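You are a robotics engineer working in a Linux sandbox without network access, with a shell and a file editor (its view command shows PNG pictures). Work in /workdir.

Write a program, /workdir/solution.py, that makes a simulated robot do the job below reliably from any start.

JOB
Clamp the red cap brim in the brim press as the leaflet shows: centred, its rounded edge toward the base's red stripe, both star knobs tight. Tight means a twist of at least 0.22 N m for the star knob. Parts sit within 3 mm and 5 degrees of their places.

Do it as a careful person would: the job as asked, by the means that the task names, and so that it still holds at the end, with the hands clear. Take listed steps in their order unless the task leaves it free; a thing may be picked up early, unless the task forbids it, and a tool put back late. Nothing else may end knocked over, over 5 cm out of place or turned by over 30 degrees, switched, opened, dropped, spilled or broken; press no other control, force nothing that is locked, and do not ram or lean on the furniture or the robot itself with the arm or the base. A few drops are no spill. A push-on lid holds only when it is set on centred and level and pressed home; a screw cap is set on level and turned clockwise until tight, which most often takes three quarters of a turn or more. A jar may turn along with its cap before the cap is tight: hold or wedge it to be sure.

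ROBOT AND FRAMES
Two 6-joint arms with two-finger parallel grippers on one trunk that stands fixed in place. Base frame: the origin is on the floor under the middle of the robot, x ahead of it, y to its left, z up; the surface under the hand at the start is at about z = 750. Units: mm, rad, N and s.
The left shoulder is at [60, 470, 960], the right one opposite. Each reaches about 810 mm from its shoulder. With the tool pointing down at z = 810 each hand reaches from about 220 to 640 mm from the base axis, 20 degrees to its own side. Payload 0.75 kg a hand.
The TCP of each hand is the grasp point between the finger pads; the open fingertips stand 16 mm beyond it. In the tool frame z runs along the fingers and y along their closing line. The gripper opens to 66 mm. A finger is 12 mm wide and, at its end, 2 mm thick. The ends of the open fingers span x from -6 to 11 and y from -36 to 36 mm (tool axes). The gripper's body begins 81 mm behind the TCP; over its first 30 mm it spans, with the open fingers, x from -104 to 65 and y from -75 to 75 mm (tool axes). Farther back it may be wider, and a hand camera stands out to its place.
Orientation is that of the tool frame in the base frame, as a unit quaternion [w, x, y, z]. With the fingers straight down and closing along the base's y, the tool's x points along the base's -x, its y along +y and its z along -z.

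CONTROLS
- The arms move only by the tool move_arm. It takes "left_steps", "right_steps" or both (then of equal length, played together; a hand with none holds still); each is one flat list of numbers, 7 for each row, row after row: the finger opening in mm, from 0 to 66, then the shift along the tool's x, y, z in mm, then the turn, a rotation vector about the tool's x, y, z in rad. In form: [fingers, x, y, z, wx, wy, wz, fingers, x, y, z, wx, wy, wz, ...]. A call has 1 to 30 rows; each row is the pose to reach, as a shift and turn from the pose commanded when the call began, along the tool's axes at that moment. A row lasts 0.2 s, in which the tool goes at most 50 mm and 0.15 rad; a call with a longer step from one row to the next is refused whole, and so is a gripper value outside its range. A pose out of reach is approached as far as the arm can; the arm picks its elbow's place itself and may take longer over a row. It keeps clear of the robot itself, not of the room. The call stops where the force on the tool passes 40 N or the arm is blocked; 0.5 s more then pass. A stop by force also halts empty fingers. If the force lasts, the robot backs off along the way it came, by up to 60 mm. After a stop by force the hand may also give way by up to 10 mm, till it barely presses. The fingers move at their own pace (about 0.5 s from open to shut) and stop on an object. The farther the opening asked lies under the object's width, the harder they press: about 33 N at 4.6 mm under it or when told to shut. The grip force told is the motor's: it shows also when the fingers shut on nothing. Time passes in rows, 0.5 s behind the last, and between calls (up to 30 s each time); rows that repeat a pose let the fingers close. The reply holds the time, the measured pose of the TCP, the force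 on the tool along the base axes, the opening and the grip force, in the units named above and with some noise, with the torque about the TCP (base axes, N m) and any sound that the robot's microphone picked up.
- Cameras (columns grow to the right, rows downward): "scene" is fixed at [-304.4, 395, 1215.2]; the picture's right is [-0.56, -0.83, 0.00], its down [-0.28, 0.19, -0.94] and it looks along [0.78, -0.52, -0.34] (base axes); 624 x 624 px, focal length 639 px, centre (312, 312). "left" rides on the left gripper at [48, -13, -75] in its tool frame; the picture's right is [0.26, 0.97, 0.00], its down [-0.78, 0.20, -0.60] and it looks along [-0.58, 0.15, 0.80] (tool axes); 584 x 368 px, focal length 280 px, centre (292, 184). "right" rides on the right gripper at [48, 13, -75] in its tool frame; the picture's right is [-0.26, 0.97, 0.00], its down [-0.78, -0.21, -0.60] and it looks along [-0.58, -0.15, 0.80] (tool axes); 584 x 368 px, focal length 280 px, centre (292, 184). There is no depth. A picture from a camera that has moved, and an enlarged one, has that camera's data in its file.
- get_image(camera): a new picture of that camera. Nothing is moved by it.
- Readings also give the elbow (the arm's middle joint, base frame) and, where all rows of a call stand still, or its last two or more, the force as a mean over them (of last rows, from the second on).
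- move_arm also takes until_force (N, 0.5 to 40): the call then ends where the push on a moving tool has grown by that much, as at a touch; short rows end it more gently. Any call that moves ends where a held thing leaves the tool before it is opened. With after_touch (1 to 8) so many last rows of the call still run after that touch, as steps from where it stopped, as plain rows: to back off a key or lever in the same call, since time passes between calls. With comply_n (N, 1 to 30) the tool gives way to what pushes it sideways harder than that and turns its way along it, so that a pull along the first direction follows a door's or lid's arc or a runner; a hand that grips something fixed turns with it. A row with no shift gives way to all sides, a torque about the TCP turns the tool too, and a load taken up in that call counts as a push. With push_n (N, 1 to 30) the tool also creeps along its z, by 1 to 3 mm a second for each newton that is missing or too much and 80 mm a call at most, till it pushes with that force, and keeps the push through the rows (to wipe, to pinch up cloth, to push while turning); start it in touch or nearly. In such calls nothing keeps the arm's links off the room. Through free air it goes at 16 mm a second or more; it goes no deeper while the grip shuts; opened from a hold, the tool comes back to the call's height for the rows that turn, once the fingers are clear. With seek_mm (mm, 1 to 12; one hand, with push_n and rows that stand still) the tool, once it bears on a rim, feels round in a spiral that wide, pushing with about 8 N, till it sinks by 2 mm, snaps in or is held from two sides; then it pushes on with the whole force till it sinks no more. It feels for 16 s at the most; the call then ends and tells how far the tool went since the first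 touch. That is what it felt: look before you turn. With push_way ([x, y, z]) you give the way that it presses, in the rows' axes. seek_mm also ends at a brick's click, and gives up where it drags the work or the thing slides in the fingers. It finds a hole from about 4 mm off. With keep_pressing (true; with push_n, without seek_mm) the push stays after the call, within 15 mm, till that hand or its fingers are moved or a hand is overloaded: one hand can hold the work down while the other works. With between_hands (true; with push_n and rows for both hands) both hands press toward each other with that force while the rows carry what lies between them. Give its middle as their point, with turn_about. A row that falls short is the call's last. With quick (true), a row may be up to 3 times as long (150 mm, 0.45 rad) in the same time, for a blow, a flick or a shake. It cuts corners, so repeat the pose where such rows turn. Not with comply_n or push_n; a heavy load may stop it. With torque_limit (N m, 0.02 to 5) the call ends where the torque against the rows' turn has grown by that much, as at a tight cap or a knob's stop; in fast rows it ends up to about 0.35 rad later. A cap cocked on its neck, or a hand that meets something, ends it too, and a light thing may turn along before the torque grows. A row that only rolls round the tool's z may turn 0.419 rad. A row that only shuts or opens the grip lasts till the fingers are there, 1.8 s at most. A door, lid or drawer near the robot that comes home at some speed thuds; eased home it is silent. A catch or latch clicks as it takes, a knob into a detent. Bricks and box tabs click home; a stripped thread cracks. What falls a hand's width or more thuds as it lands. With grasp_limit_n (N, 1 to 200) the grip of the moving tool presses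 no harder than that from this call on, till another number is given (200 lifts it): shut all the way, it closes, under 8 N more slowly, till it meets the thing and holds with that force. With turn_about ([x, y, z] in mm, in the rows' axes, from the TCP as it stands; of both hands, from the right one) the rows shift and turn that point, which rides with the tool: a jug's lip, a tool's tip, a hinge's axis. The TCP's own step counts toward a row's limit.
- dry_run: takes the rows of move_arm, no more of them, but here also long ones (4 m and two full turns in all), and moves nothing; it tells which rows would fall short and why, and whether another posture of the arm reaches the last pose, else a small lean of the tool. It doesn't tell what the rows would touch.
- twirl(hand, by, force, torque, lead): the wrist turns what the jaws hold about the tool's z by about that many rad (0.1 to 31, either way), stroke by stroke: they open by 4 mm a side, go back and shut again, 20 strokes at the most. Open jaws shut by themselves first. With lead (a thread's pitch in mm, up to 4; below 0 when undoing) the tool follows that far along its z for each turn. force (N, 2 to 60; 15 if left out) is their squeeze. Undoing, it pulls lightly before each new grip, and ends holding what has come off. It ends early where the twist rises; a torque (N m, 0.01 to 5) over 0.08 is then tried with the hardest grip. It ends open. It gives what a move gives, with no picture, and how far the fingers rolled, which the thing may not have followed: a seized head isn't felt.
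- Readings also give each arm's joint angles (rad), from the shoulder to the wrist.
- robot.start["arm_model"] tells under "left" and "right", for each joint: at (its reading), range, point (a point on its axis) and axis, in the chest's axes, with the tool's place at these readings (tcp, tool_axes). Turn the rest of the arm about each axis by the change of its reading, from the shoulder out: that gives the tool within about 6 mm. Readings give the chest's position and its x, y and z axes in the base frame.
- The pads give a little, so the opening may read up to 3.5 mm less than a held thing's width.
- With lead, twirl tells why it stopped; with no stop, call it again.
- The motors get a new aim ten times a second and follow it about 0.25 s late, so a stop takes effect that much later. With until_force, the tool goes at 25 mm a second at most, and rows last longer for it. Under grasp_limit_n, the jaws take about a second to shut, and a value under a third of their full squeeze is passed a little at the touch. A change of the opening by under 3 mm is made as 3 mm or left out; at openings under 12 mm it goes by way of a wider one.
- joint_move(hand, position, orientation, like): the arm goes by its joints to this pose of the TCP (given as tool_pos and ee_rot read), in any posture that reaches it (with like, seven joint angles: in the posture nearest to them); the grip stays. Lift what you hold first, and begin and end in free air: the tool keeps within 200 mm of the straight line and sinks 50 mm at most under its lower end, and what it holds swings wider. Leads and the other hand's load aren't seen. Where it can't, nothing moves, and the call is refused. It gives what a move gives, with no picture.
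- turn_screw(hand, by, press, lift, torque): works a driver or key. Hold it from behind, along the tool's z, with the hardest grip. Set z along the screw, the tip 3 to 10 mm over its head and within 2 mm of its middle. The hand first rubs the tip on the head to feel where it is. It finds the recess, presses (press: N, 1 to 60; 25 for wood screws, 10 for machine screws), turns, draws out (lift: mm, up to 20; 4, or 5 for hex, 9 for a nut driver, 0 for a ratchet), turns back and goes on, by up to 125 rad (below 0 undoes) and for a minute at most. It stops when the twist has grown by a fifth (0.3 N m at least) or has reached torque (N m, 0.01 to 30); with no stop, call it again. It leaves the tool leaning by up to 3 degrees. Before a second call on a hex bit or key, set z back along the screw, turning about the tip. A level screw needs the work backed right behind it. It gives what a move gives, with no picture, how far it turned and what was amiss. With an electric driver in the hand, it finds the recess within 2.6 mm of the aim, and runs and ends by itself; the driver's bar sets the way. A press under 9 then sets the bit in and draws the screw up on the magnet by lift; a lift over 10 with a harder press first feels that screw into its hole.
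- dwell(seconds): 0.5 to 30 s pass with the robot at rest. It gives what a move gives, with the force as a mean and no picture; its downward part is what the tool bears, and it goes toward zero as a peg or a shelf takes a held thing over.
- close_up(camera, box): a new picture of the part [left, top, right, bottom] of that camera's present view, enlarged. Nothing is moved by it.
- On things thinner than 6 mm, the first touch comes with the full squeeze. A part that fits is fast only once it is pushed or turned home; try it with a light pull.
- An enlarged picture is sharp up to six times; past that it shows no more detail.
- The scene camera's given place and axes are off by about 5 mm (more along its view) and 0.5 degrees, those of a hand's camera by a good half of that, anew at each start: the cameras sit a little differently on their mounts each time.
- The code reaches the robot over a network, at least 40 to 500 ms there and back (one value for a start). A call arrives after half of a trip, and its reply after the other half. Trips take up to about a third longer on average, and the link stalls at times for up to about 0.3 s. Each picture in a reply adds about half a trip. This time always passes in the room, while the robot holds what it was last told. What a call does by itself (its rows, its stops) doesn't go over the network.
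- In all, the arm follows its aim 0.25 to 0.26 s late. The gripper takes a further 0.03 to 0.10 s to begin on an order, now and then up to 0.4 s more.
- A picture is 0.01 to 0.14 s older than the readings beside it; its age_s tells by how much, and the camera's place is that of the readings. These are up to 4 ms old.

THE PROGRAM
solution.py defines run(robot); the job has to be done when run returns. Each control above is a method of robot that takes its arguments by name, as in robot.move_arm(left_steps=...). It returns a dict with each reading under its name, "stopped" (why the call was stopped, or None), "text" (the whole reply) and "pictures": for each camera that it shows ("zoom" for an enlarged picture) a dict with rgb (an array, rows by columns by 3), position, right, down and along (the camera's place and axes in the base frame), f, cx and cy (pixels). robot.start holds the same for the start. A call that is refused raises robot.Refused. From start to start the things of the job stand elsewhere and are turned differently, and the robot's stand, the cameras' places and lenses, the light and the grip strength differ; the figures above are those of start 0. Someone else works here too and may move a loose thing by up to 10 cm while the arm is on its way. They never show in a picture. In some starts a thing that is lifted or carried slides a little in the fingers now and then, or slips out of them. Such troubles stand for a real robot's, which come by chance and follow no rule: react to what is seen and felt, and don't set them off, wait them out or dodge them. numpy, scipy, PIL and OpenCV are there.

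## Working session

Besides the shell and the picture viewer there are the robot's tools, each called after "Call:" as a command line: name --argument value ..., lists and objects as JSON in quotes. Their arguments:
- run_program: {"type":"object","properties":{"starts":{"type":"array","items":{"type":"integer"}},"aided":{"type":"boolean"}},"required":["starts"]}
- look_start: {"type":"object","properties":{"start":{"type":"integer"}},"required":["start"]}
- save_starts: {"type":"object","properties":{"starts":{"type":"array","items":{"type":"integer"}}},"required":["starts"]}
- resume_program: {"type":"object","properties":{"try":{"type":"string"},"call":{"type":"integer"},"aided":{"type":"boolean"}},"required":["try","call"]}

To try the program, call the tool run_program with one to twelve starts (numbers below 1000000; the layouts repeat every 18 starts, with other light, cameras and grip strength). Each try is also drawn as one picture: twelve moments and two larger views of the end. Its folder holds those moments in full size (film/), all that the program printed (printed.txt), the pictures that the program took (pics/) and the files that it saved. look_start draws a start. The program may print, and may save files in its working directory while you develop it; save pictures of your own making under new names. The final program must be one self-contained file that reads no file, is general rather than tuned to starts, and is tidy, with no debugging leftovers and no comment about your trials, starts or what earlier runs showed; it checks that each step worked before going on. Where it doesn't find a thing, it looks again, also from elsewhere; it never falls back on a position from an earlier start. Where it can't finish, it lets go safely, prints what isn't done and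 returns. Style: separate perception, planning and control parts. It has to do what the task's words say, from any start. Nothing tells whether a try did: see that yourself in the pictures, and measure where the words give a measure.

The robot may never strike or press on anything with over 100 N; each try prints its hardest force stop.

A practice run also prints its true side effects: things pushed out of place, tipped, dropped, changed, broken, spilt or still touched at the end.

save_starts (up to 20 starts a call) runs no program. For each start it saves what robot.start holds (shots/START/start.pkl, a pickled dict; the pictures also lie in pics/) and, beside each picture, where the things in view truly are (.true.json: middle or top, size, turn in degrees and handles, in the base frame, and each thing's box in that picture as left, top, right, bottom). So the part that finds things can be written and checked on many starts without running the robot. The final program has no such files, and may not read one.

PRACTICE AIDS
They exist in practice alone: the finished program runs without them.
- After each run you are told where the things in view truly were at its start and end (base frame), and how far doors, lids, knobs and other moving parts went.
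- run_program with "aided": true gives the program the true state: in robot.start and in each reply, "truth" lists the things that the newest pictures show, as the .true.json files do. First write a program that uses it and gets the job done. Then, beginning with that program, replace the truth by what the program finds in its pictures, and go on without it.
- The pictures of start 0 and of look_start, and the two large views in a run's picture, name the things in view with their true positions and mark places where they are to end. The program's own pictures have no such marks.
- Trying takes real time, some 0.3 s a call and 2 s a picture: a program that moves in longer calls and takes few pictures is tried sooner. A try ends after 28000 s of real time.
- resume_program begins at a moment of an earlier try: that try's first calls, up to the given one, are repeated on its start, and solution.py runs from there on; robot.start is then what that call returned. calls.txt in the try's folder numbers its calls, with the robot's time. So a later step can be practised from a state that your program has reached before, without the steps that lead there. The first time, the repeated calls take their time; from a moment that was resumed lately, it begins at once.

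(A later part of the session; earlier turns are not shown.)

```bash
cd /workdir; ls; ls src dev; wc -l src/*; free -m; nproc
```

```text
build.py
dev
mont.py
pics
runs
shots
solution.py
src
src_bak_ctx4
start0
v
dev:
G.json
__pycache__
all.sh
an1.py
ba.py
cal_0.pkl
cal_1.pkl
cal_10.pkl
cal_11.pkl
cal_12.pkl
cal_13.pkl
cal_14.pkl
cal_15.pkl
cal_16.pkl
cal_17.pkl
cal_2.pkl
cal_3.pkl
cal_4.pkl
cal_5.pkl
cal_6.pkl
cal_7.pkl
cal_8.pkl
cal_9.pkl
cams.pkl
colours.pkl
dbg.py
dv.py
ed.py
eng.py
f1.py
f2.py
f3.py
f4.py
f5.py
init.pkl
kin.py
known_0.npy
known_1.npy
known_10.npy
known_11.npy
known_12.npy
known_13.npy
known_14.npy
known_15.npy
known_16.npy
known_17.npy
known_2.npy
known_3.npy
known_4.npy
known_5.npy
known_6.npy
known_7.npy
known_8.npy
known_9.npy
log.py
mock.py
mon.sh
o1.txt
o2.txt
ob.py
rep.py
resume.txt
shapes.py
sol.py
st_0.pkl
st_1.pkl
st_10.pkl
st_11.pkl
st_12.pkl
st_13.pkl
st_14.pkl
st_15.pkl
st_16.pkl
st_17.pkl
st_2.pkl
st_3.pkl
st_4.pkl
st_5.pkl
st_6.pkl
st_7.pkl
st_8.pkl
st_9.pkl
state.pkl
t1.py
t2.py
t3.py
t4.py
t5.py
t6.py
t7.py
u1.py
u10.py
u11.py
u2.py
u3.py
u4.py
u5.py
u6.py
u7.py
u8.py
u9.py
w1.py
w2.py
w3.py
w4.py
x_fine.py
x_job.py
x_ramp.py
x_survey.py

src:
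00_head.py
10_geometry.py
20_shapes.py
25_kinds.py
28_colour.py
30_vision.py
35_world.py
40_eyes.py
50_planning.py
60_control.py
65_skills.py
70_job.py
    42 src/00_head.py
   187 src/10_geometry.py
   131 src/20_shapes.py
   103 src/25_kinds.py
    49 src/28_colour.py
   356 src/30_vision.py
   192 src/35_world.py
   278 src/40_eyes.py
   366 src/50_planning.py
   129 src/60_control.py
   363 src/65_skills.py
   230 src/70_job.py
  2426 total
               total        used        free      shared  buff/cache   available
Mem:            3984         274        3795          13          78        3710
Swap:              0           0           0
2
```

```bash
cd /workdir; cat src/00_head.py src/10_geometry.py src/20_shapes.py src/25_kinds.py
```

```text
"""Clamp the cap brim in the brim press.

The order is the leaflet's: lower mould, brim, two sleeves, upper mould, two washers, two knobs.

  Geometry    rigid motions, the arms' kinematics and the shapes of the things
  Perception  finds the things in the hand cameras' pictures and calibrates the arms on them
  Planning    chooses grasps, regrasps, camera poses, paths and a place for the base
  Control     moves the arms, closes the loop on the readings, grips and screws
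  Job         the steps, each one checked before the next

Units are mm, rad and N. A pose is a 4 x 4 matrix. A twist is a shift and a rotation vector.
"""
import itertools
from contextlib import suppress
from dataclasses import dataclass, field, replace
from functools import cached_property

import cv2
import numpy as np
from scipy import ndimage
from scipy.spatial.transform import Rotation

HANDS = ("left", "right")
TABLE = 750.0
X, Y, Z = np.eye(3)


class Trouble(Exception):
    """A step did not work out; the message says what was seen or felt."""


class Stopped(Trouble):
    """A move ended early."""


class Lost(Trouble):
    """A thing is not where it was thought to be."""

    def __init__(self, thing):
        super().__init__(f"the {thing.kind.name} is not where it should be")
        self.thing = thing


# ======================================================================================
# Geometry: rigid motions
# ======================================================================================

def rot(vector):
    """Rotation matrices of rotation vectors."""
    return Rotation.from_rotvec(np.array(vector, float)).as_matrix()


def rotvec(matrix):
    """Rotation vectors of rotation matrices."""
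    return Rotation.from_matrix(np.array(matrix)).as_rotvec()


def axis_turn(axis, angle):
    """Poses turned by these angles about coordinate axis 0, 1 or 2."""
    angle = np.asarray(angle, float)
    i, j = (axis + 1) % 3, (axis + 2) % 3
    out = np.zeros(angle.shape + (4, 4))
    out[..., axis, axis] = out[..., 3, 3] = 1
    out[..., i, i] = out[..., j, j] = np.cos(angle)
    out[..., j, i] = np.sin(angle)
    out[..., i, j] = -out[..., j, i]
    return out


def turn_x(angle):
    return axis_turn(0, angle)


def turn_y(angle):
    return axis_turn(1, angle)


def turn_z(angle):
    return axis_turn(2, angle)


def pose(rotation, position):
    rotation, position = np.asarray(rotation, float), np.asarray(position, float)
    out = np.zeros(np.broadcast_shapes(rotation.shape[:-2], position.shape[:-1]) + (4, 4))
    out[..., :3, :3], out[..., :3, 3], out[..., 3, 3] = rotation, position, 1
    return out


def shift(x=0.0, y=0.0, z=0.0):
    return pose(np.eye(3), np.stack(np.broadcast_arrays(x, y, z), -1))


def inv(T):
    back = np.swapaxes(T[..., :3, :3], -1, -2)
    return pose(back, -(back @ T[..., :3, 3:])[..., 0])


def carry(T, points):
    """The points (n x 3) as moved by one pose or by each of many."""
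    return points @ np.swapaxes(T[..., :3, :3], -1, -2) + T[..., None, :3, 3]


def nudge(twist):
    twist = np.asarray(twist, float)
    return pose(rot(twist[..., 3:]), twist[..., :3])


def offset(A, B):
    """The twist, in A's axes, that takes pose A to pose B."""
    step = inv(A) @ B
    return np.concatenate([step[..., :3, 3], rotvec(step[..., :3, :3])], -1)


def adjoint(T):
    """Maps a twist in T's own axes to one in its parent's."""
    out = np.kron(np.eye(2), T[:3, :3])
    out[:3, 3:] = np.cross(T[:3, 3], T[:3, :3].T).T
    return out


def square_up(matrix):
    """The rotation nearest to a matrix of rounded numbers."""
    u, _, vt = np.linalg.svd(np.asarray(matrix, float))
    return u @ vt


def norm(vectors):
    return np.linalg.norm(vectors, axis=-1)


def unit(vectors):
    vectors = np.asarray(vectors, float)
    return vectors / np.maximum(norm(vectors), 1e-9)[..., None]


def wrap(angle):
    return (angle + np.pi) % (2 * np.pi) - np.pi


def heading(vector):
    return np.arctan2(vector[..., 1], vector[..., 0])


def tool_down(yaw, lean=0.0):
    """The tool pointing down, its camera facing the heading `yaw`, its fingers leant that way."""
    return turn_z(yaw) @ turn_y(np.pi - np.asarray(lean))


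# ======================================================================================
# Geometry: the arms as their motors read them
# ======================================================================================

class Kinematics:
    """Waist, shoulder, elbow and a spherical wrist; all angles are zero with the arm upright."""

    JOINTS = [0, 1, 3, 4, 5, 6]

    def __init__(self, start, hand):
        model = start["arm_model"][hand]
        points = np.array(model["point"])[self.JOINTS] + np.round(start["chest position"])
        tcp = model["tcp"] + np.round(start["chest position"])
        self.hand = hand
        self.shoulder = points[1]
        self.lengths = norm(np.diff([points[1], points[2], points[4], tcp], axis=0))
        side = np.sign(model["axis"][0][2])
        self.sign = np.array([side, 1, 1, side, 1, side])
        self.start_tool = pose(square_up(np.transpose(model["tool_axes"])), tcp)
        self.zero = self.solve(self.start_tool) - self.sign * np.array(model["at"])[self.JOINTS]
        self.zero[[0, 3, 4, 5]] = 0
        ends = np.array(model["range"])[self.JOINTS].T * self.sign + self.zero
        self.low, self.high = ends.min(0), ends.max(0)

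    def links(self, q):
        """The frames after each joint, and last the tool."""
        q = np.moveaxis(np.asarray(q, float), -1, 0)
        upper, fore, hand = self.lengths
        steps = [shift(*self.shoulder) @ turn_z(q[0]), turn_y(q[1]), shift(z=upper) @ turn_y(q[2]),
                 shift(z=fore) @ turn_z(q[3]), turn_y(q[4]), turn_z(q[5]), shift(z=hand)]
        return list(itertools.accumulate(steps, np.matmul))

    def tool(self, q):
        return self.links(q)[-1]

    def screws(self, q):
        """The joints' twists about the base frame's origin, one a column."""
        links = self.links(q)
        axes = np.array([link[:3, k] for link, k in zip(links, (2, 1, 1, 2, 1, 2))])
        return np.hstack([np.cross([link[:3, 3] for link in links[:6]], axes), axes]).T

    def solve(self, T):
        """Joint angles for tool poses, elbow up and wrist bent down; NaN beyond the reach."""
        upper, fore, hand = self.lengths
        wrist = T[..., :3, 3] - hand * T[..., :3, 2] - self.shoulder
        waist, span = heading(wrist), norm(wrist)
        with np.errstate(invalid="ignore"):
            elbow = np.arccos((span ** 2 - upper ** 2 - fore ** 2) / (2 * upper * fore))
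        shoulder = (np.arctan2(norm(wrist[..., :2]), wrist[..., 2])
                    - np.arctan2(fore * np.sin(elbow), upper + fore * np.cos(elbow)))
        rest = turn_y(-shoulder - elbow) @ turn_z(-waist) @ T
        return np.stack([waist, shoulder, elbow, np.arctan2(rest[..., 1, 2], rest[..., 0, 2]),
                         np.arccos(np.clip(rest[..., 2, 2], -1, 1)),
                         np.arctan2(rest[..., 2, 1], -rest[..., 2, 0])], -1)

    def loads(self, q):
        """The arm's weight about each joint, as a share of the most that joint bears."""
        links = self.links(q)
        at = [link[..., :3, 3] for link in links]
        masses = [(1, 0.8, (at[1] + at[2]) / 2), (2, 0.9, (at[2] + at[4]) / 2),
                  (5, 1.0, at[6] - 120 * links[6][..., :3, 2])]
        out = np.zeros(np.shape(q))
        for joint, axis, most in ((1, 1, 1000), (2, 1, 500), (3, 2, 100), (4, 1, 100)):
            moment = sum(mass * np.cross(place - at[joint], -Z)
                         for link, mass, place in masses if link >= joint)
            out[..., joint] = (moment * links[joint][..., :3, axis]).sum(-1) / most
        return out

    def read(self, reply):
        """Joint angles from a reply, sharpened by the finer reading of the tool's position."""
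        q = self.sign * np.array(reply[self.hand + "_joint angles"])[self.JOINTS] + self.zero
        position = self.tool(q)[:3, 3]
        screws = self.screws(q)
        slope = screws[:3] + np.cross(screws[3:].T, position).T
        miss = reply[self.hand + "_tool_pos"] - position
        return q + slope.T @ np.linalg.solve(slope @ slope.T + 200 ** 2 * np.eye(3), miss)

    def as_read(self, q):
        """Joint angles in the robot's own convention."""
        return np.insert((q - self.zero) * self.sign, 2, 0.0)


# ======================================================================================
# Geometry: the shapes of the things (origin under the middle, long side along x)
# ======================================================================================

class Mesh:
    """A solid made of lofts. A loft is a stack of outlines; a hollow one closes on itself."""

    def __init__(self, *lofts, hollow=()):
        vertices, faces = [], []
        for outlines, looped in [(a, False) for a in lofts] + [(a, True) for a in hollow]:
            outlines = np.asarray(outlines, float)
            index = np.arange(outlines[..., 0].size).reshape(outlines.shape[:2])
            a, d = (index, np.roll(index, -1, 0)) if looped else (index[:-1], index[1:])
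            b, c = np.roll(a, -1, 1), np.roll(d, -1, 1)
            corners = [(a, b, c), (a, c, d)]
            if not looped:
                first, last = index[0], index[-1]
                corners += [(first[0], first[2:], first[1:-1]), (last[0], last[1:-1], last[2:])]
            triangles = np.vstack([np.stack(np.broadcast_arrays(*three), -1).reshape(-1, 3)
                                   for three in corners])
            points = outlines.reshape(-1, 3)
            if np.linalg.det(points[triangles] - points.mean(0)).sum() < 0:
                triangles = triangles[:, ::-1]
            faces.append(triangles + sum(map(len, vertices)))
            vertices.append(points)
        self.vertices, self.faces = np.vstack(vertices), np.vstack(faces)
        self.middle = (self.vertices.min(0) + self.vertices.max(0)) / 2
        self.radius = norm(self.vertices - self.middle).max()
        a, b, c = np.moveaxis(self.vertices[self.faces], 1, 0)
        self.areas, self.normals = norm(np.cross(b - a, c - a)) / 2, unit(np.cross(b - a, c - a))
        sides = np.sort(self.faces[:, [0, 1, 1, 2, 2, 0]].reshape(-1, 2), 1)
        order = np.lexsort(sides.T)
        pairs = (order // 3).reshape(-1, 2)
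        bend = (self.normals[pairs[:, 0]] * self.normals[pairs[:, 1]]).sum(1)
        bent = bend < 0.99999
        self.edges, self.edge_faces = sides[order[::2]][bent], pairs[bent]
        self.creased = bend[bent] < 0.8

    def scatter(self, count):
        """Points spread evenly over the surface, and the normals there."""
        steps = np.arange(count) + 0.5
        face = np.searchsorted(np.cumsum(self.areas), steps / count * self.areas.sum())
        u, v = np.sqrt(steps * 0.7548777 % 1)[:, None], (steps * 0.5698403 % 1)[:, None]
        a, b, c = np.moveaxis(self.vertices[self.faces[face]], 1, 0)
        return a + u * (b - a) + u * v * (c - b), self.normals[face]


def stack(*levels):
    """A loft of rectangles, each given as (z, x from, x to, y from, y to)."""
    return [[(a, c, z), (b, c, z), (b, d, z), (a, d, z)] for z, a, b, c, d in levels]


def block(half_x, half_y, bottom, top, x=0.0, y=0.0):
    return stack(*[(z, x - half_x, x + half_x, y - half_y, y + half_y) for z in (bottom, top)])


def ribbon(x, half_y, bottom, top):
    """A loft along x of upright rectangles."""
    x, y, bottom, top = np.broadcast_arrays(x, half_y, bottom, top)
    return np.stack([np.c_[x, -y, bottom], np.c_[x, y, bottom], np.c_[x, y, top], np.c_[x, -y, top]], 1)


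def lathe(profile, sides=32, x=0.0, y=0.0):
    """A turned loft from (radius, z) pairs; a third number is the height of six lobes."""
    angle = np.arange(sides) * 2 * np.pi / sides
    rings = [(radius + sum(lobes) * np.cos(6 * angle), z) for radius, z, *lobes in profile]
    return [np.c_[x + r * np.cos(angle), y + r * np.sin(angle), np.full(sides, z)] for r, z in rings]


def tube(outer, inner, height, outer_chamfer, inner_chamfer):
    a, b = outer_chamfer, inner_chamfer
    return lathe([(outer - a, 0), (outer, a), (outer, height - a), (outer - a, height),
                  (inner + b, height), (inner, height - b), (inner, b), (inner + b, 0)])


PLATE_TOP, STUD_X, STUD_TOP = 14.0, 112.0, 93.0
BAR_BOTTOM, BAR_TOP = 29.0, 43.0
SLEEVE_LENGTH, WASHER_THICKNESS, KNOB_HEIGHT = 54.0, 3.0, 26.0
BOARD_TOP, PITCH = 8.0, 1.25


def base_mesh():
    lofts = [block(135, 42, 0, PLATE_TOP), block(130, 4.5, PLATE_TOP, PLATE_TOP + 0.1, y=-36)]
    for side in (-1, 1):
        lofts += [lathe([(3.8, PLATE_TOP), (3.9, STUD_TOP - 1), (2.9, STUD_TOP)], 20, x=side * STUD_X),
                  block(50, 1.9, PLATE_TOP, PLATE_TOP + 4.5, y=side * 26.8),
                  block(1.9, 16, PLATE_TOP, PLATE_TOP + 4.5, x=side * 83.5)]
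    return Mesh(*lofts)


def lower_mould_mesh():
    x = 95 * np.sin(np.linspace(-1, 1, 25) * np.arcsin(79.6 / 95))
    return Mesh(ribbon(x, 23, 0, np.sqrt(95 ** 2 - x ** 2) - 45))


def upper_mould_mesh():
    x = np.linspace(-69.7, 69.7, 19)
    arch = np.r_[0, np.sqrt(98 ** 2 - x ** 2) - 68.9, 0]
    holes = [lathe([(4.7, BAR_TOP - 0.05), (4.7, BAR_TOP + 0.02)], 20, x=side * STUD_X) for side in (-1, 1)]
    return Mesh(block(130, 20, BAR_BOTTOM, BAR_TOP),
                ribbon(np.r_[-77.2, x, 77.2], 20.05, arch, BAR_BOTTOM + 0.5), *holes)


def brim_mesh():
    """A curved shell; the rounded edge is toward -y and the section at x = 0 is centred."""
    t = np.sin(np.linspace(-1, 1, 41) * np.pi / 2)
    angle = t * np.arcsin(76.2 / 97.7)
    front = 38.7 - 67.8 * np.maximum(1 - np.abs(t) ** 2.52, 0) ** (1 / 2.17)
    back = 29.2 + 9.8 * t ** 2

    def edge(y, radius):
        return np.c_[radius * np.sin(angle), y, radius * np.cos(angle) - 59.9]

    return Mesh(np.stack([edge(front, 95.3), edge(back, 95.3), edge(back, 97.7), edge(front, 97.7)], 1))


def knob_mesh():
    star = lathe([(9.9, 9.5), (17.35, 12.8, 1.5), (17.35, 22.8, 1.5), (16.2, 24, 1.4), (3, KNOB_HEIGHT)], 48)
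    return Mesh(star, hollow=[lathe([(9.4, 0), (9.9, 0.5), (9.9, 9.5), (4.3, 9.5), (4.3, 1), (5.3, 0)], 24)])


def finger_mesh(side, levels, margin=0.0):
    """One finger in the tool's axes with the gripper shut."""
    return Mesh(stack(*[(z + margin * (z > 0), a - margin, b + margin, side * (c - margin), side * (d + margin))
                        for z, a, b, c, d in levels]))


FINGER_TIP = [(16, -1.8, 8.2, -0.1, 1.5), (-36, -20, 18.4, 4.9, 25)]
FINGER_ROOT = [(-36.1, -21, 19, 5, 27), (-42, -27, 23.5, 5.5, 27), (-52, -32, 26, 6.5, 27), (-82, -32, 26, 9, 27)]


WHOLE, HALF, QUARTER = 2 * np.pi, np.pi, np.pi / 2
WIDE_OPEN = 66.0


@dataclass(eq=False)
class Grip:
    """How a kind of thing is held: across its y, at a station on its z, the tool tilted about its y."""
    width: float
    opening: float                       # of the fingers on their way to it
    force: float
    station: float
    depths: dict                         # how far beyond the TCP the station may lie: what that costs
    most_tilt: int                       # degrees
    spins: int                           # the turns about its z that make no difference
    reversible: bool = False             # upside down makes no difference either
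    weight: float = 0.0
    bother: float = 3.0                  # what it costs to put it down and take it up again

    @cached_property
    def holds(self):
        """The tool's poses in the thing's axes, and the cost of each."""
        tilt, depth = np.meshgrid(np.radians(np.arange(-self.most_tilt, self.most_tilt + 1, 7.5)), list(self.depths))
        tilt, depth = tilt.ravel(), depth.ravel()
        poses = shift(z=self.station) @ tool_down(0, tilt) @ shift(-3.0 * (depth > 8), 0, -depth)
        return poses, np.array([self.depths[value] for value in depth])


@dataclass(eq=False)
class Kind:
    """What is known of a kind of thing before it is seen."""
    name: str
    mesh: Mesh
    coats: tuple                         # (materials, the points of the surface that show them)
    rests: tuple = ((0.0, WHOLE),)       # (roll about x, the turn after which it looks the same)
    lifts: tuple = (0.0,)                # heights above a board at which holders offer it
    round: bool = False                  # turns freely about its own z
    trusted: float = -np.inf             # the mesh is exact only above this z
    leans: bool = False                  # may lie aslant over the edge of a board
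    holders: tuple = ()                  # (half x, half y, top, x, y) of the posts that stand on it
    least_score: float = 0.55            # with which a candidate is believed
    grip: Grip = None

    @cached_property
    def colours(self):
        return tuple(name for colours, _ in self.coats for name in colours)

    @cached_property
    def surface(self):
        return self.mesh.scatter(400)

    @cached_property
    def cloud(self):
        """Points about 2 mm apart on the thing and its holders."""
        meshes = [self.mesh] + [Mesh(block(a, b, 0, top, x, y)) for a, b, top, x, y in self.holders]
        return np.vstack([mesh.scatter(int(mesh.areas.sum() / 3))[0] for mesh in meshes])

    @cached_property
    def twins(self):
        """The motions after which the thing is as good as before."""
        spins = turn_z(np.arange(self.grip.spins) * WHOLE / self.grip.spins)
        flip = shift(z=2 * self.mesh.middle[2]) @ turn_x(HALF)
        return np.vstack([spins, flip @ spins]) if self.grip.reversible else spins

    def middle_at(self, T):
        return carry(T, self.mesh.middle[None])[..., 0, :]

    def resting(self, roll, yaw, x, y, floor):
        """The pose with the middle over (x, y) and the lowest point at the height `floor`."""
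        rolled = turn_x(roll) @ shift(*-self.mesh.middle)
        return shift(x, y, floor - carry(rolled, self.mesh.vertices)[:, 2].min()) @ turn_z(yaw) @ rolled


def all_over(*colours):
    return ((colours, lambda points: np.ones(len(points), bool)),)


BASE = Kind("press base", base_mesh(),
            ((("steel", "black"), lambda p: (p[:, 1] > -30) & (p[:, 2] < PLATE_TOP + 0.05)),
             (("stripe",), lambda p: (np.abs(p[:, 1] + 36) < 3) & (p[:, 2] > PLATE_TOP + 0.05))), least_score=0.4)
BRIM_BOARD = Kind("brim board", Mesh(block(130, 85, 0, BOARD_TOP)), all_over("board", "mould", "brim"),
                  ((0, HALF),), holders=((18, 45, 50, 55, 0),))
CLAMP_BOARD = Kind("clamp board", Mesh(block(145, 85, 0, BOARD_TOP)), all_over("board", "mould"), ((0, HALF),),
                   holders=tuple((3, 3, 23, x, y) for x in (-20, 70) for y in (5, 60)))
LEAFLET = Kind("leaflet", Mesh(stack((0, -210, 210, -96, -94), (265, -210, 210, 37, 39))), all_over("white"))
LOWER = Kind("lower mould", lower_mould_mesh(), all_over("mould"), ((0, HALF), (QUARTER, WHOLE)), leans=True,
             grip=Grip(46, WIDE_OPEN, 200, 34, {0: 0}, 45, 2, weight=1.6, bother=5))
UPPER = Kind("upper mould", upper_mould_mesh(), all_over("mould"), ((0, HALF), (QUARTER, WHOLE), (HALF, HALF)),
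             leans=True, grip=Grip(40, 60, 200, 36, {9: 0}, 37.5, 2, weight=1.2, bother=9))
BRIM = Kind("brim", brim_mesh(), all_over("brim"), ((0, WHOLE), (HALF, WHOLE)), lifts=(0, 11), leans=True,
            grip=Grip(58, WIDE_OPEN, 5, 36.5, {9: 0}, 45, 1, bother=7))
SLEEVE = Kind("sleeve", Mesh(hollow=[tube(10, 4.4, SLEEVE_LENGTH, 0.5, 1)]), all_over("white", "zinc"),
              ((0, 0), (QUARTER, HALF)), round=True, grip=Grip(20, 40, 200, 44, {5: 0, 11: 0.5}, 135, 24, True))
WASHER = Kind("washer", Mesh(hollow=[tube(12, 4.35, WASHER_THICKNESS, 0.5, 0.5)]), all_over("zinc", "white"),
              ((0, 0),), lifts=(0, 10), round=True,
              grip=Grip(24, 42, 200, 1.5, {12: 0, 15: 2}, 45, 24, True, bother=7))
KNOB = Kind("star knob", knob_mesh(),
            ((("black", "steel"), lambda p: p[:, 2] > 9.6), (("brass",), lambda p: p[:, 2] < 9.4)),
            ((0, WHOLE / 6), (1.0, WHOLE), (QUARTER, WHOLE), (HALF, WHOLE / 6)),
            grip=Grip(35, 56, 200, 18, {6: 0, 11: 0.7, 15: 2}, 180, 24, bother=2))
FINGERS = {side: Kind("finger", finger_mesh(side, FINGER_TIP), all_over("black"), trusted=-28) for side in (1, -1)}
FINGER_HULLS = {side: finger_mesh(side, FINGER_TIP + FINGER_ROOT, 0.7) for side in (1, -1)}
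GRIPPER_BODY = Mesh(stack((-81, -104, 65, -75, 75), (-200, -60, 40, -75, 75)))
```

```bash
cd /workdir; cat src/28_colour.py src/30_vision.py
```

```text
# ======================================================================================
# Perception: colours
# ======================================================================================

# For each material, the mean of (log brightness, log red/green, log green/blue) relative
# to the table top, and the lower triangle of the root of their covariance.
COLOURS = {
    "table": ((-0.05, 0.00, 0.00), (0.220, 0.003, 0.019, 0.002, 0.008, 0.018)),
    "board": ((-0.31, 0.18, 0.41), (0.260, -0.008, 0.026, -0.028, 0.028, 0.036)),
    "mould": ((-0.48, 0.32, 0.48), (0.260, -0.029, 0.030, -0.054, 0.040, 0.042)),
    "stripe": ((-0.72, 0.80, 0.11), (0.180, -0.100, 0.120, -0.011, 0.011, 0.028)),
    "brim": ((-0.83, 0.90, -0.10), (0.230, -0.050, 0.070, 0.000, -0.011, 0.028)),
    "steel": ((-0.71, -0.09, 0.02), (0.200, 0.011, 0.022, 0.008, 0.004, 0.020)),
    "black": ((-1.25, -0.03, 0.05), (0.280, -0.004, 0.034, -0.003, 0.016, 0.038)),
    "white": ((0.05, 0.00, 0.13), (0.300, -0.032, 0.038, -0.040, 0.045, 0.024)),
    "zinc": ((-0.20, -0.03, 0.09), (0.220, 0.001, 0.019, -0.004, 0.007, 0.019)),
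    "brass": ((-0.75, 0.22, 0.75), (0.350, -0.010, 0.060, -0.030, 0.040, 0.130)),
}
HUES = np.array([[1 / 3, 1 / 3, 1 / 3], [1, -1, 0], [0, 1, -1]], np.float32)


def hues(rgb):
    return np.log(cv2.GaussianBlur(rgb.astype(np.float32), (0, 0), 0.8) + 3) @ HUES.T


def materials(rgb, table):
    """The probability of each material at each pixel, given the hues of the table top."""
    features = (hues(rgb) - np.float32(table)).reshape(-1, 3).T
    odds = {}
    for name, (mean, triangle) in COLOURS.items():
        root = np.zeros((3, 3), np.float32)
        root[np.tril_indices(3)] = triangle
        distance = np.square(np.linalg.inv(root) @ (features - np.float32(mean)[:, None])).sum(0)
        odds[name] = (1 + distance / 8) ** -5.5 / root.diagonal().prod()
    total = sum(odds.values()) + 0.3
    return {name: (value / total).reshape(rgb.shape[:2]).astype(np.float16) for name, value in odds.items()}


def table_hues(samples):
    """The commonest colour among the brighter, less yellow samples of the work area."""
    bright = samples[samples[:, 0] > np.quantile(samples[:, 0], 0.4)]
    warmth = bright[:, 1] + bright[:, 2]
    mode = np.median(bright[warmth < np.quantile(warmth, 0.4)], axis=0)
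    for _ in range(10):
        weights = np.exp(-0.5 * np.square((samples - mode) / (0.3, 0.04, 0.04)).sum(1))
        mode = weights @ samples / weights.sum()
    return mode


# ======================================================================================
# Perception: pictures
# ======================================================================================

OPPONENT = np.array([[1 / 3, 1 / 3, 1 / 3], [1.2, -1.2, 0], [0.6, 0.6, -1.2]], np.float32)


class View:
    """A picture, with the readings of both arms when it was taken."""

    def __init__(self, camera, picture, joints, openings):
        self.camera, self.joints, self.openings = camera, joints, openings
        self.rgb = np.asarray(picture["rgb"])
        self.f = picture["f"]
        self.centre = np.array([picture["cx"], picture["cy"]]) - 0.5
        self.size = np.array(self.rgb.shape[1::-1])
        self.table = np.zeros(3)
        self.mask(())

    def project(self, points):
        return points[..., :2] / np.maximum(points[..., 2:], 1) * self.f + self.centre

    def may_show(self, mesh, T):
        """Whether a solid at this pose in the camera's axes is in or near the picture."""
        points = carry(T, mesh.vertices)
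        pixels = self.project(points[points[:, 2] > 15])
        return len(pixels) > 0 and (pixels.max(0) > 0).all() and (pixels.min(0) < self.size).all()

    def uncovered(self, solids):
        """The pixels off the border that none of these (mesh, pose in the camera's axes) cover."""
        free = np.ones(self.rgb.shape[:2], np.uint8)
        for mesh, T in solids:
            corners = carry(T, mesh.vertices)[mesh.faces]
            for triangle in self.project(corners[corners[..., 2].min(1) > 1]):
                cv2.fillConvexPoly(free, np.round(triangle).astype(np.int32), 0)
        return cv2.erode(free, np.ones((5, 5), np.uint8), borderValue=0)

    def mask(self, solids):
        self.free, self.maps = self.uncovered(solids), {}

    def index(self, pixels, level=0):
        """Flat indices of the nearest pixels in the picture shrunk by `level` halvings."""
        width, height = self.size >> level
        spot = ((pixels + 0.5) * ((width, height) / self.size)).astype(np.int32)
        return np.clip(spot[..., 1], 0, height - 1) * width + np.clip(spot[..., 0], 0, width - 1)

    def is_free(self, pixels):
        return self.free.ravel()[self.index(pixels)] > 0

    def shrunk(self, image, level):
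        return cv2.resize(image, tuple(self.size >> level), interpolation=cv2.INTER_AREA)

    @cached_property
    def tones(self):
        """Brightness and two colour differences, with about the same grain at all levels."""
        return cv2.GaussianBlur(np.sqrt(self.rgb.astype(np.float32) + 4) @ OPPONENT.T, (0, 0), 0.6)

    @cached_property
    def faint(self):
        """The step in tone that just stands out from the grain."""
        return max(0.15, 2.5 * np.median(norm(self.tones[::4, 2::4] - self.tones[::4, :-2:4])))

    def share(self, colours):
        """How likely each pixel shows one of these materials."""
        if "materials" not in self.maps:
            self.maps["materials"] = materials(self.rgb, self.table)
        return sum(self.maps["materials"][name].astype(np.float32) for name in colours)

    def rim_map(self, colours, level):
        """Per pixel, four numbers that `rim_weights` turns into the evidence for an outline."""
        if (colours, level) not in self.maps:
            gx, gy = slopes(self.shrunk(self.tones, level))
            xx, yy, xy = (gx * gx).sum(2), (gy * gy).sum(2), (gx * gy).sum(2)
            edge = np.dstack([xx - yy, 2 * xy]) / (xx + yy + 0.5 ** 2)[..., None]
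            step = -np.dstack(slopes(self.shrunk(self.share(colours), level)))
            free = self.shrunk(self.free.astype(np.float32), level) > 0.99
            free = cv2.erode(free.astype(np.uint8), np.ones((3, 3), np.uint8), borderValue=0)
            self.maps[colours, level] = (np.dstack([edge, step]) * free[..., None]).reshape(-1, 4)
        return self.maps[colours, level]

    def edges_near(self, pixels, normals, reach):
        """How far along each normal the likeliest edge lies, and how distinct it is (0 to 1)."""
        half = int(np.ceil(2.5 * reach)) + 2
        steps = np.arange(-half, half + 1)
        along = normals[:, ::-1] * (1, -1)
        grid = (pixels[:, None, None] + along[:, None, None] * np.array([-1.5, 0, 1.5])[:, None, None]
                + normals[:, None, None] * steps[:, None]).astype(np.float32)
        tones = cv2.remap(self.tones, grid.reshape(len(pixels), -1, 2), None, cv2.INTER_LINEAR,
                          borderMode=cv2.BORDER_REPLICATE).reshape(len(pixels), 3, -1, 3).mean(1)
        step = norm(tones[:, 2:] - tones[:, :-2])
        before, here, after = step[:, :-2], step[:, 1:-1], step[:, 2:]
        peak = (here >= before) & (here > after) & (here > self.faint)
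        merit = peak * np.minimum(here, 2) * np.exp(-0.5 * (steps[2:-2] / reach) ** 2)
        best = np.arange(len(pixels)), merit.argmax(1)
        bend = np.minimum(before - 2 * here + after, -1e-6)
        distance = (steps[2:-2] + 0.5 * (before - after) / bend)[best]
        return distance * peak[best], peak[best] * np.minimum(here[best] / (3 * self.faint), 1)


def slopes(image):
    return cv2.Sobel(image, cv2.CV_32F, 1, 0) / 4, cv2.Sobel(image, cv2.CV_32F, 0, 1) / 4


def rim_weights(normals):
    """An outline shows as an edge across its normal, and as the end of the thing's colour."""
    x, y = normals.T
    return np.c_[x * x - y * y, 2 * x * y, x, y].astype(np.float32) / 2


def hidden(points, solids):
    """Which points lie behind one of the solids (mesh, pose), all in the camera's axes."""
    out = np.zeros(len(points), bool)
    rays = points / points[:, 2:]
    for mesh, T in solids:
        vertices = carry(T, mesh.vertices)
        near = ~out & (points[:, 2] > vertices[:, 2].min())
        if vertices[:, 2].min() > 5:
            spread = vertices / vertices[:, 2:]
            near &= ((rays >= spread.min(0)) & (rays <= spread.max(0))).all(1)
        if near.any():
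            a, b, c = np.moveaxis(vertices[mesh.faces], 1, 0)
            sides = np.stack([np.cross(b, c), np.cross(c, a), np.cross(a, b)])
            volume = (a * sides[0]).sum(1)
            front = volume < -1e-6
            parts = (sides[:, front] / volume[front, None]) @ rays[near].T
            out[near] = ((parts.min(0) > 1e-9) & (parts.sum(0) * (points[near, 2] - 0.4) > 1)).any(0)
    return out


# ======================================================================================
# Perception: fitting a known shape to pictures
# ======================================================================================

@dataclass
class Sight:
    """A view, the pose of its camera, and the other solids in the camera's axes."""
    view: View
    camera: np.ndarray
    solids: list


class Outline:
    """Points along those edges of a thing at pose T that a camera would see."""

    def __init__(self, kind, T, sight, count):
        mesh, self.view, self.back = kind.mesh, sight.view, inv(sight.camera)
        seen = self.back @ T
        facing = ((inv(seen)[:3, 3] - mesh.vertices[mesh.faces[:, 0]]) * mesh.normals).sum(1) > 0
        first, second = facing[mesh.edge_faces].T
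        chosen = np.flatnonzero((first != second) | (mesh.creased & first & second))
        start, end = np.moveaxis(mesh.vertices[mesh.edges[chosen]], 1, 0)
        lengths = np.cumsum(norm(end - start))
        distance = max(norm(carry(seen, mesh.middle))[0] - mesh.radius / 2, 40)
        gap = max(2.5 * distance / self.view.f, lengths[-1] / count)
        marks = np.arange(gap / 2, lengths[-1], gap)
        on = np.searchsorted(lengths, marks)
        self.tangents = unit(end - start)[on]
        self.points = end[on] - self.tangents * (lengths[on] - marks)[:, None]
        self.rim = (first != second)[chosen][on]
        outward = mesh.normals[mesh.edge_faces[chosen][on]].sum(1)
        across = np.cross(self.points - inv(seen)[:3, 3], self.tangents)
        self.tangents *= np.where((across * outward).sum(1) < 0, -1, 1)[:, None]
        self.keep((carry(seen, self.points)[:, 2] > 15) & (self.points[:, 2] > kind.trusted))
        self.keep(~hidden(carry(seen, self.points), [(mesh, seen)] + sight.solids))
        self.place(T)

    def keep(self, which):
        self.points, self.tangents, self.rim = self.points[which], self.tangents[which], self.rim[which]

    def place(self, T):
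        """Pixels, outward normals, and the slope of each point's move along its normal by twist."""
        seen = self.back @ T
        points = carry(seen, self.points)
        across = np.cross(points, self.tangents @ seen[:3, :3].T)
        across /= np.maximum(norm(across[:, :2]), 1e-9)[:, None]
        self.pixels, self.normals = self.view.project(points), across[:, :2]
        self.scale = self.view.f / np.maximum(points[:, 2], 1)
        slope = across * self.scale[:, None] @ seen[:3, :3]
        self.slopes = np.c_[slope, np.cross(self.points, slope)]

    def evidence(self, colours, poses, level):
        """For each of many poses, the summed evidence for the rim."""
        pixels = self.view.project(carry((self.back @ poses).astype(np.float32),
                                         self.points[self.rim].astype(np.float32)))
        found = self.view.rim_map(colours, level)[self.view.index(pixels, level)]
        return found.reshape(len(poses), -1) @ rim_weights(self.normals[self.rim]).ravel()


@dataclass
class Fit:
    """A fitted pose. A twist x from it costs x'Hx / 2 - g'x, with H information and g pull."""
    pose: np.ndarray
    information: np.ndarray = field(default_factory=lambda: np.zeros((6, 6)))
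    pull: np.ndarray = field(default_factory=lambda: np.zeros(6))
    points: int = 0        # points of the rim in view
    match: float = 0.0     # the share of them that lie on an edge

    @property
    def good(self):
        return self.points >= 20 and self.match >= 0.55


def search(kind, sights, T, spread):
    """The pose whose rim best agrees with the pictures, among those the covariance allows."""
    outlines = [Outline(kind, T, sight, 260) for sight in sights]
    outlines = [outline for outline in outlines if outline.rim.sum() > 5]
    if not outlines:
        return T
    slopes = np.vstack([outline.slopes[outline.rim] for outline in outlines])
    root = np.linalg.cholesky(spread)
    motion = (slopes @ root).T @ (slopes @ root) / len(slopes)
    blur = np.sqrt(np.trace(motion))
    if blur < 1.0:
        return T
    extent = max(np.ptp(outline.pixels, axis=0).min() for outline in outlines)
    top = int(np.clip(np.log2(min(blur / 2, extent / 7) + 1e-9), 0, 3))
    draw = np.random.default_rng(0).standard_normal
    trials = np.vstack([np.zeros(6), draw((int(np.clip(100 * (blur / 2 ** top) ** 2, 200, 3000)), 6))])
    for level in np.repeat(np.arange(top, -1, -1), 2):
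        poses = T @ nudge(trials @ root.T)
        merit = sum(outline.evidence(kind.colours, poses, level) for outline in outlines)
        best = trials[np.argsort(0.5 * (trials ** 2).sum(1) - 150 * merit / len(slopes))[:20]]
        jitter = np.linalg.cholesky(np.linalg.inv(4 * np.eye(6) + motion / (0.45 * 2 ** level) ** 2))
        trials = np.vstack([best, np.repeat(best, 15, 0) + draw((300, 6)) @ jitter.T])
    return T @ nudge(root @ best[0])


def fit(kind, sights, guess, spread):
    """Fit a thing's edges to the pictures, from a guess with this covariance of twist."""
    T = search(kind, sights, guess, spread)
    stiffness = np.linalg.inv(spread)
    for reach in (2.0, 1.5, 1.2, 1.0, 1.0):
        if reach in (2.0, 1.2):
            outlines = [Outline(kind, T, sight, 700) for sight in sights]
            for outline in outlines:
                outline.keep(outline.view.is_free(outline.pixels))
        result, matched = Fit(T), 0
        for outline in (outline for outline in outlines if len(outline.points)):
            outline.place(T)
            slack = max(1.0, 0.25 * np.median(outline.scale))
            miss, clear = outline.view.edges_near(outline.pixels, outline.normals, reach * slack)
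            weight = clear * np.where(outline.rim, 1, 0.5) / (1 + (miss / (0.6 * reach * slack)) ** 2) ** 2
            weight /= (0.4 * slack) ** 2 * max(1, weight.sum() / 25)
            result.information += outline.slopes.T @ (outline.slopes * weight[:, None])
            result.pull += outline.slopes.T @ (weight * miss)
            result.points += outline.rim.sum()
            matched += (outline.rim & (clear > 0) & (np.abs(miss) < 0.9 * slack)).sum()
        result.match = matched / max(result.points, 1)
        if kind.round:
            result.information[5] = result.information[:, 5] = result.pull[5] = 0
        T = T @ nudge(np.linalg.solve(result.information + stiffness,
                                      result.pull - stiffness @ offset(guess, T)))
    return result


def colour_match(kind, sights, T):
    """How well the visible surface of a thing at pose T shows the colours it should."""
    points, normals = kind.surface
    agreed, counted = np.zeros((2, len(kind.coats)))
    for sight in sights:
        seen = inv(sight.camera) @ T
        spots = carry(seen, points)
        pixels = sight.view.project(spots)
        facing = -(unit(spots) * (normals @ seen[:3, :3].T)).sum(1)
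        weights = np.where(facing > 0.2, facing, 0) * sight.view.is_free(pixels)
        weights[weights > 0] *= ~hidden(spots[weights > 0], [(kind.mesh, seen)] + sight.solids)
        for i, (colours, where) in enumerate(kind.coats):
            share = sight.view.share(colours).ravel()[sight.view.index(pixels)]
            agreed[i] += (weights * share)[where(points)].sum()
            counted[i] += weights[where(points)].sum()
    return (agreed / np.maximum(counted, 1e-9)) @ np.sqrt(counted) / max(np.sqrt(counted).sum(), 1e-9)


# ======================================================================================
# Perception: searching the table for a kind of thing by its colours
# ======================================================================================

class Grid:
    """Square cells over a part of the table; maps on it are indexed [x, y]."""

    def __init__(self, low, high, cell):
        self.low, self.cell = np.array(low, float), cell
        self.shape = tuple(((high - self.low) // cell).astype(int) + 1)

    def index(self, points):
        cells = np.nan_to_num(np.round((points[..., :2] - self.low) / self.cell)).astype(int)
        return np.clip(cells[..., 0], 0, self.shape[0] - 1), np.clip(cells[..., 1], 0, self.shape[1] - 1)

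    def point(self, i, j):
        return self.low + self.cell * np.stack([i, j], -1)

    def sample(self, sight, image, height):
        """A picture's values at the cells raised to this height; zero behind the camera."""
        view = sight.view
        lens = np.array([[view.f, 0, view.centre[0]], [0, view.f, view.centre[1]], [0, 0, 1]])
        cells = np.array([[0, self.cell, self.low[0]], [self.cell, 0, self.low[1]], [0, 0, height], [0, 0, 1]])
        mapping = lens @ inv(sight.camera)[:3] @ cells
        i, j = np.ogrid[:self.shape[0], :self.shape[1]]
        ahead = mapping[2, 0] * j + mapping[2, 1] * i + mapping[2, 2] > 20
        return ahead * cv2.warpPerspective(image, mapping, self.shape[::-1],
                                           flags=cv2.INTER_LINEAR | cv2.WARP_INVERSE_MAP)


def disc(radius):
    return cv2.getStructuringElement(cv2.MORPH_ELLIPSE, (2 * int(radius) + 1,) * 2)


class ColourVolume:
    """For layers of cells above the table, how much of a colour all pictures show there."""
    LAYER = 7.0

    def __init__(self, sights, grid):
        self.sights, self.grid, self.layers, self.shares = sights, grid, {}, {}

    def layer(self, colours, number):
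        if (colours, number) not in self.layers:
            if colours not in self.shares:
                self.shares[colours] = [s.view.free * (s.view.share(colours) if colours else np.float32(1))
                                        for s in self.sights]
            total = sum(self.grid.sample(sight, share, TABLE + number * self.LAYER)
                        for sight, share in zip(self.sights, self.shares[colours]))
            self.layers[colours, number] = total / (self.layer((), number) + 0.3) if colours else total
        return self.layers[colours, number]

    def mean(self, colours, points):
        """For each cell, the mean share at these points taken relative to it."""
        total = np.zeros(self.grid.shape, np.float32)
        for x, y, z in points:
            i, j = int(round(x / self.grid.cell)), int(round(y / self.grid.cell))
            values = self.layer(colours, int(round((z - TABLE) / self.LAYER)))
            target = total[max(-i, 0):max(len(total) - i, 0), max(-j, 0):max(total.shape[1] - j, 0)]
            target += values[max(i, 0):, max(j, 0):][:target.shape[0], :target.shape[1]]
        return total / len(points)

    def proposals(self, kind, count, allowed=True):
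        """Likely (score, roll, yaw, x, y) of a kind: its colours inside, and not around it."""
        points, normals = kind.surface
        out = []
        for roll, period in kind.rests:
            T = kind.resting(roll, 0, 0, 0, TABLE + (BOARD_TOP + kind.lifts[-1]) / 2)
            upward = (normals @ T[:3, :3].T)[:, 2] > -0.5
            patches = [(colours, carry(T, points[where(points) & upward])) for colours, where in kind.coats]
            patches = [(colours, spots[::len(spots) // 24 + 1]) for colours, spots in patches if len(spots)]
            corners = carry(T, kind.mesh.vertices)
            rays = turn_z(np.arange(16) * WHOLE / 16 + 0.2)[:, :3, 0]
            reach = ((np.abs(corners[:, :2]).max(0) + 9) / np.abs(rays[:, :2])).min(1)
            around = rays * reach[:, None] + Z * corners[:, 2].mean()
            yaws = np.arange(0, max(period, 0.01), np.clip(7 / kind.mesh.radius, 0.1, WHOLE / 12))
            scores = np.array([np.mean([self.mean(colours, carry(turn, spots)) for colours, spots in patches], 0)
                               - 0.6 * self.mean(kind.colours, carry(turn, around)) for turn in turn_z(yaws)])
            best = scores.max(0) * allowed
            peaks = np.argwhere((best == ndimage.maximum_filter(best, 7)) & (best > 0.08))
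            out += [(best[i, j], roll, yaws[scores[:, i, j].argmax()], *self.grid.point(i, j)) for i, j in peaks]
        return sorted(out, reverse=True)[:count]
```

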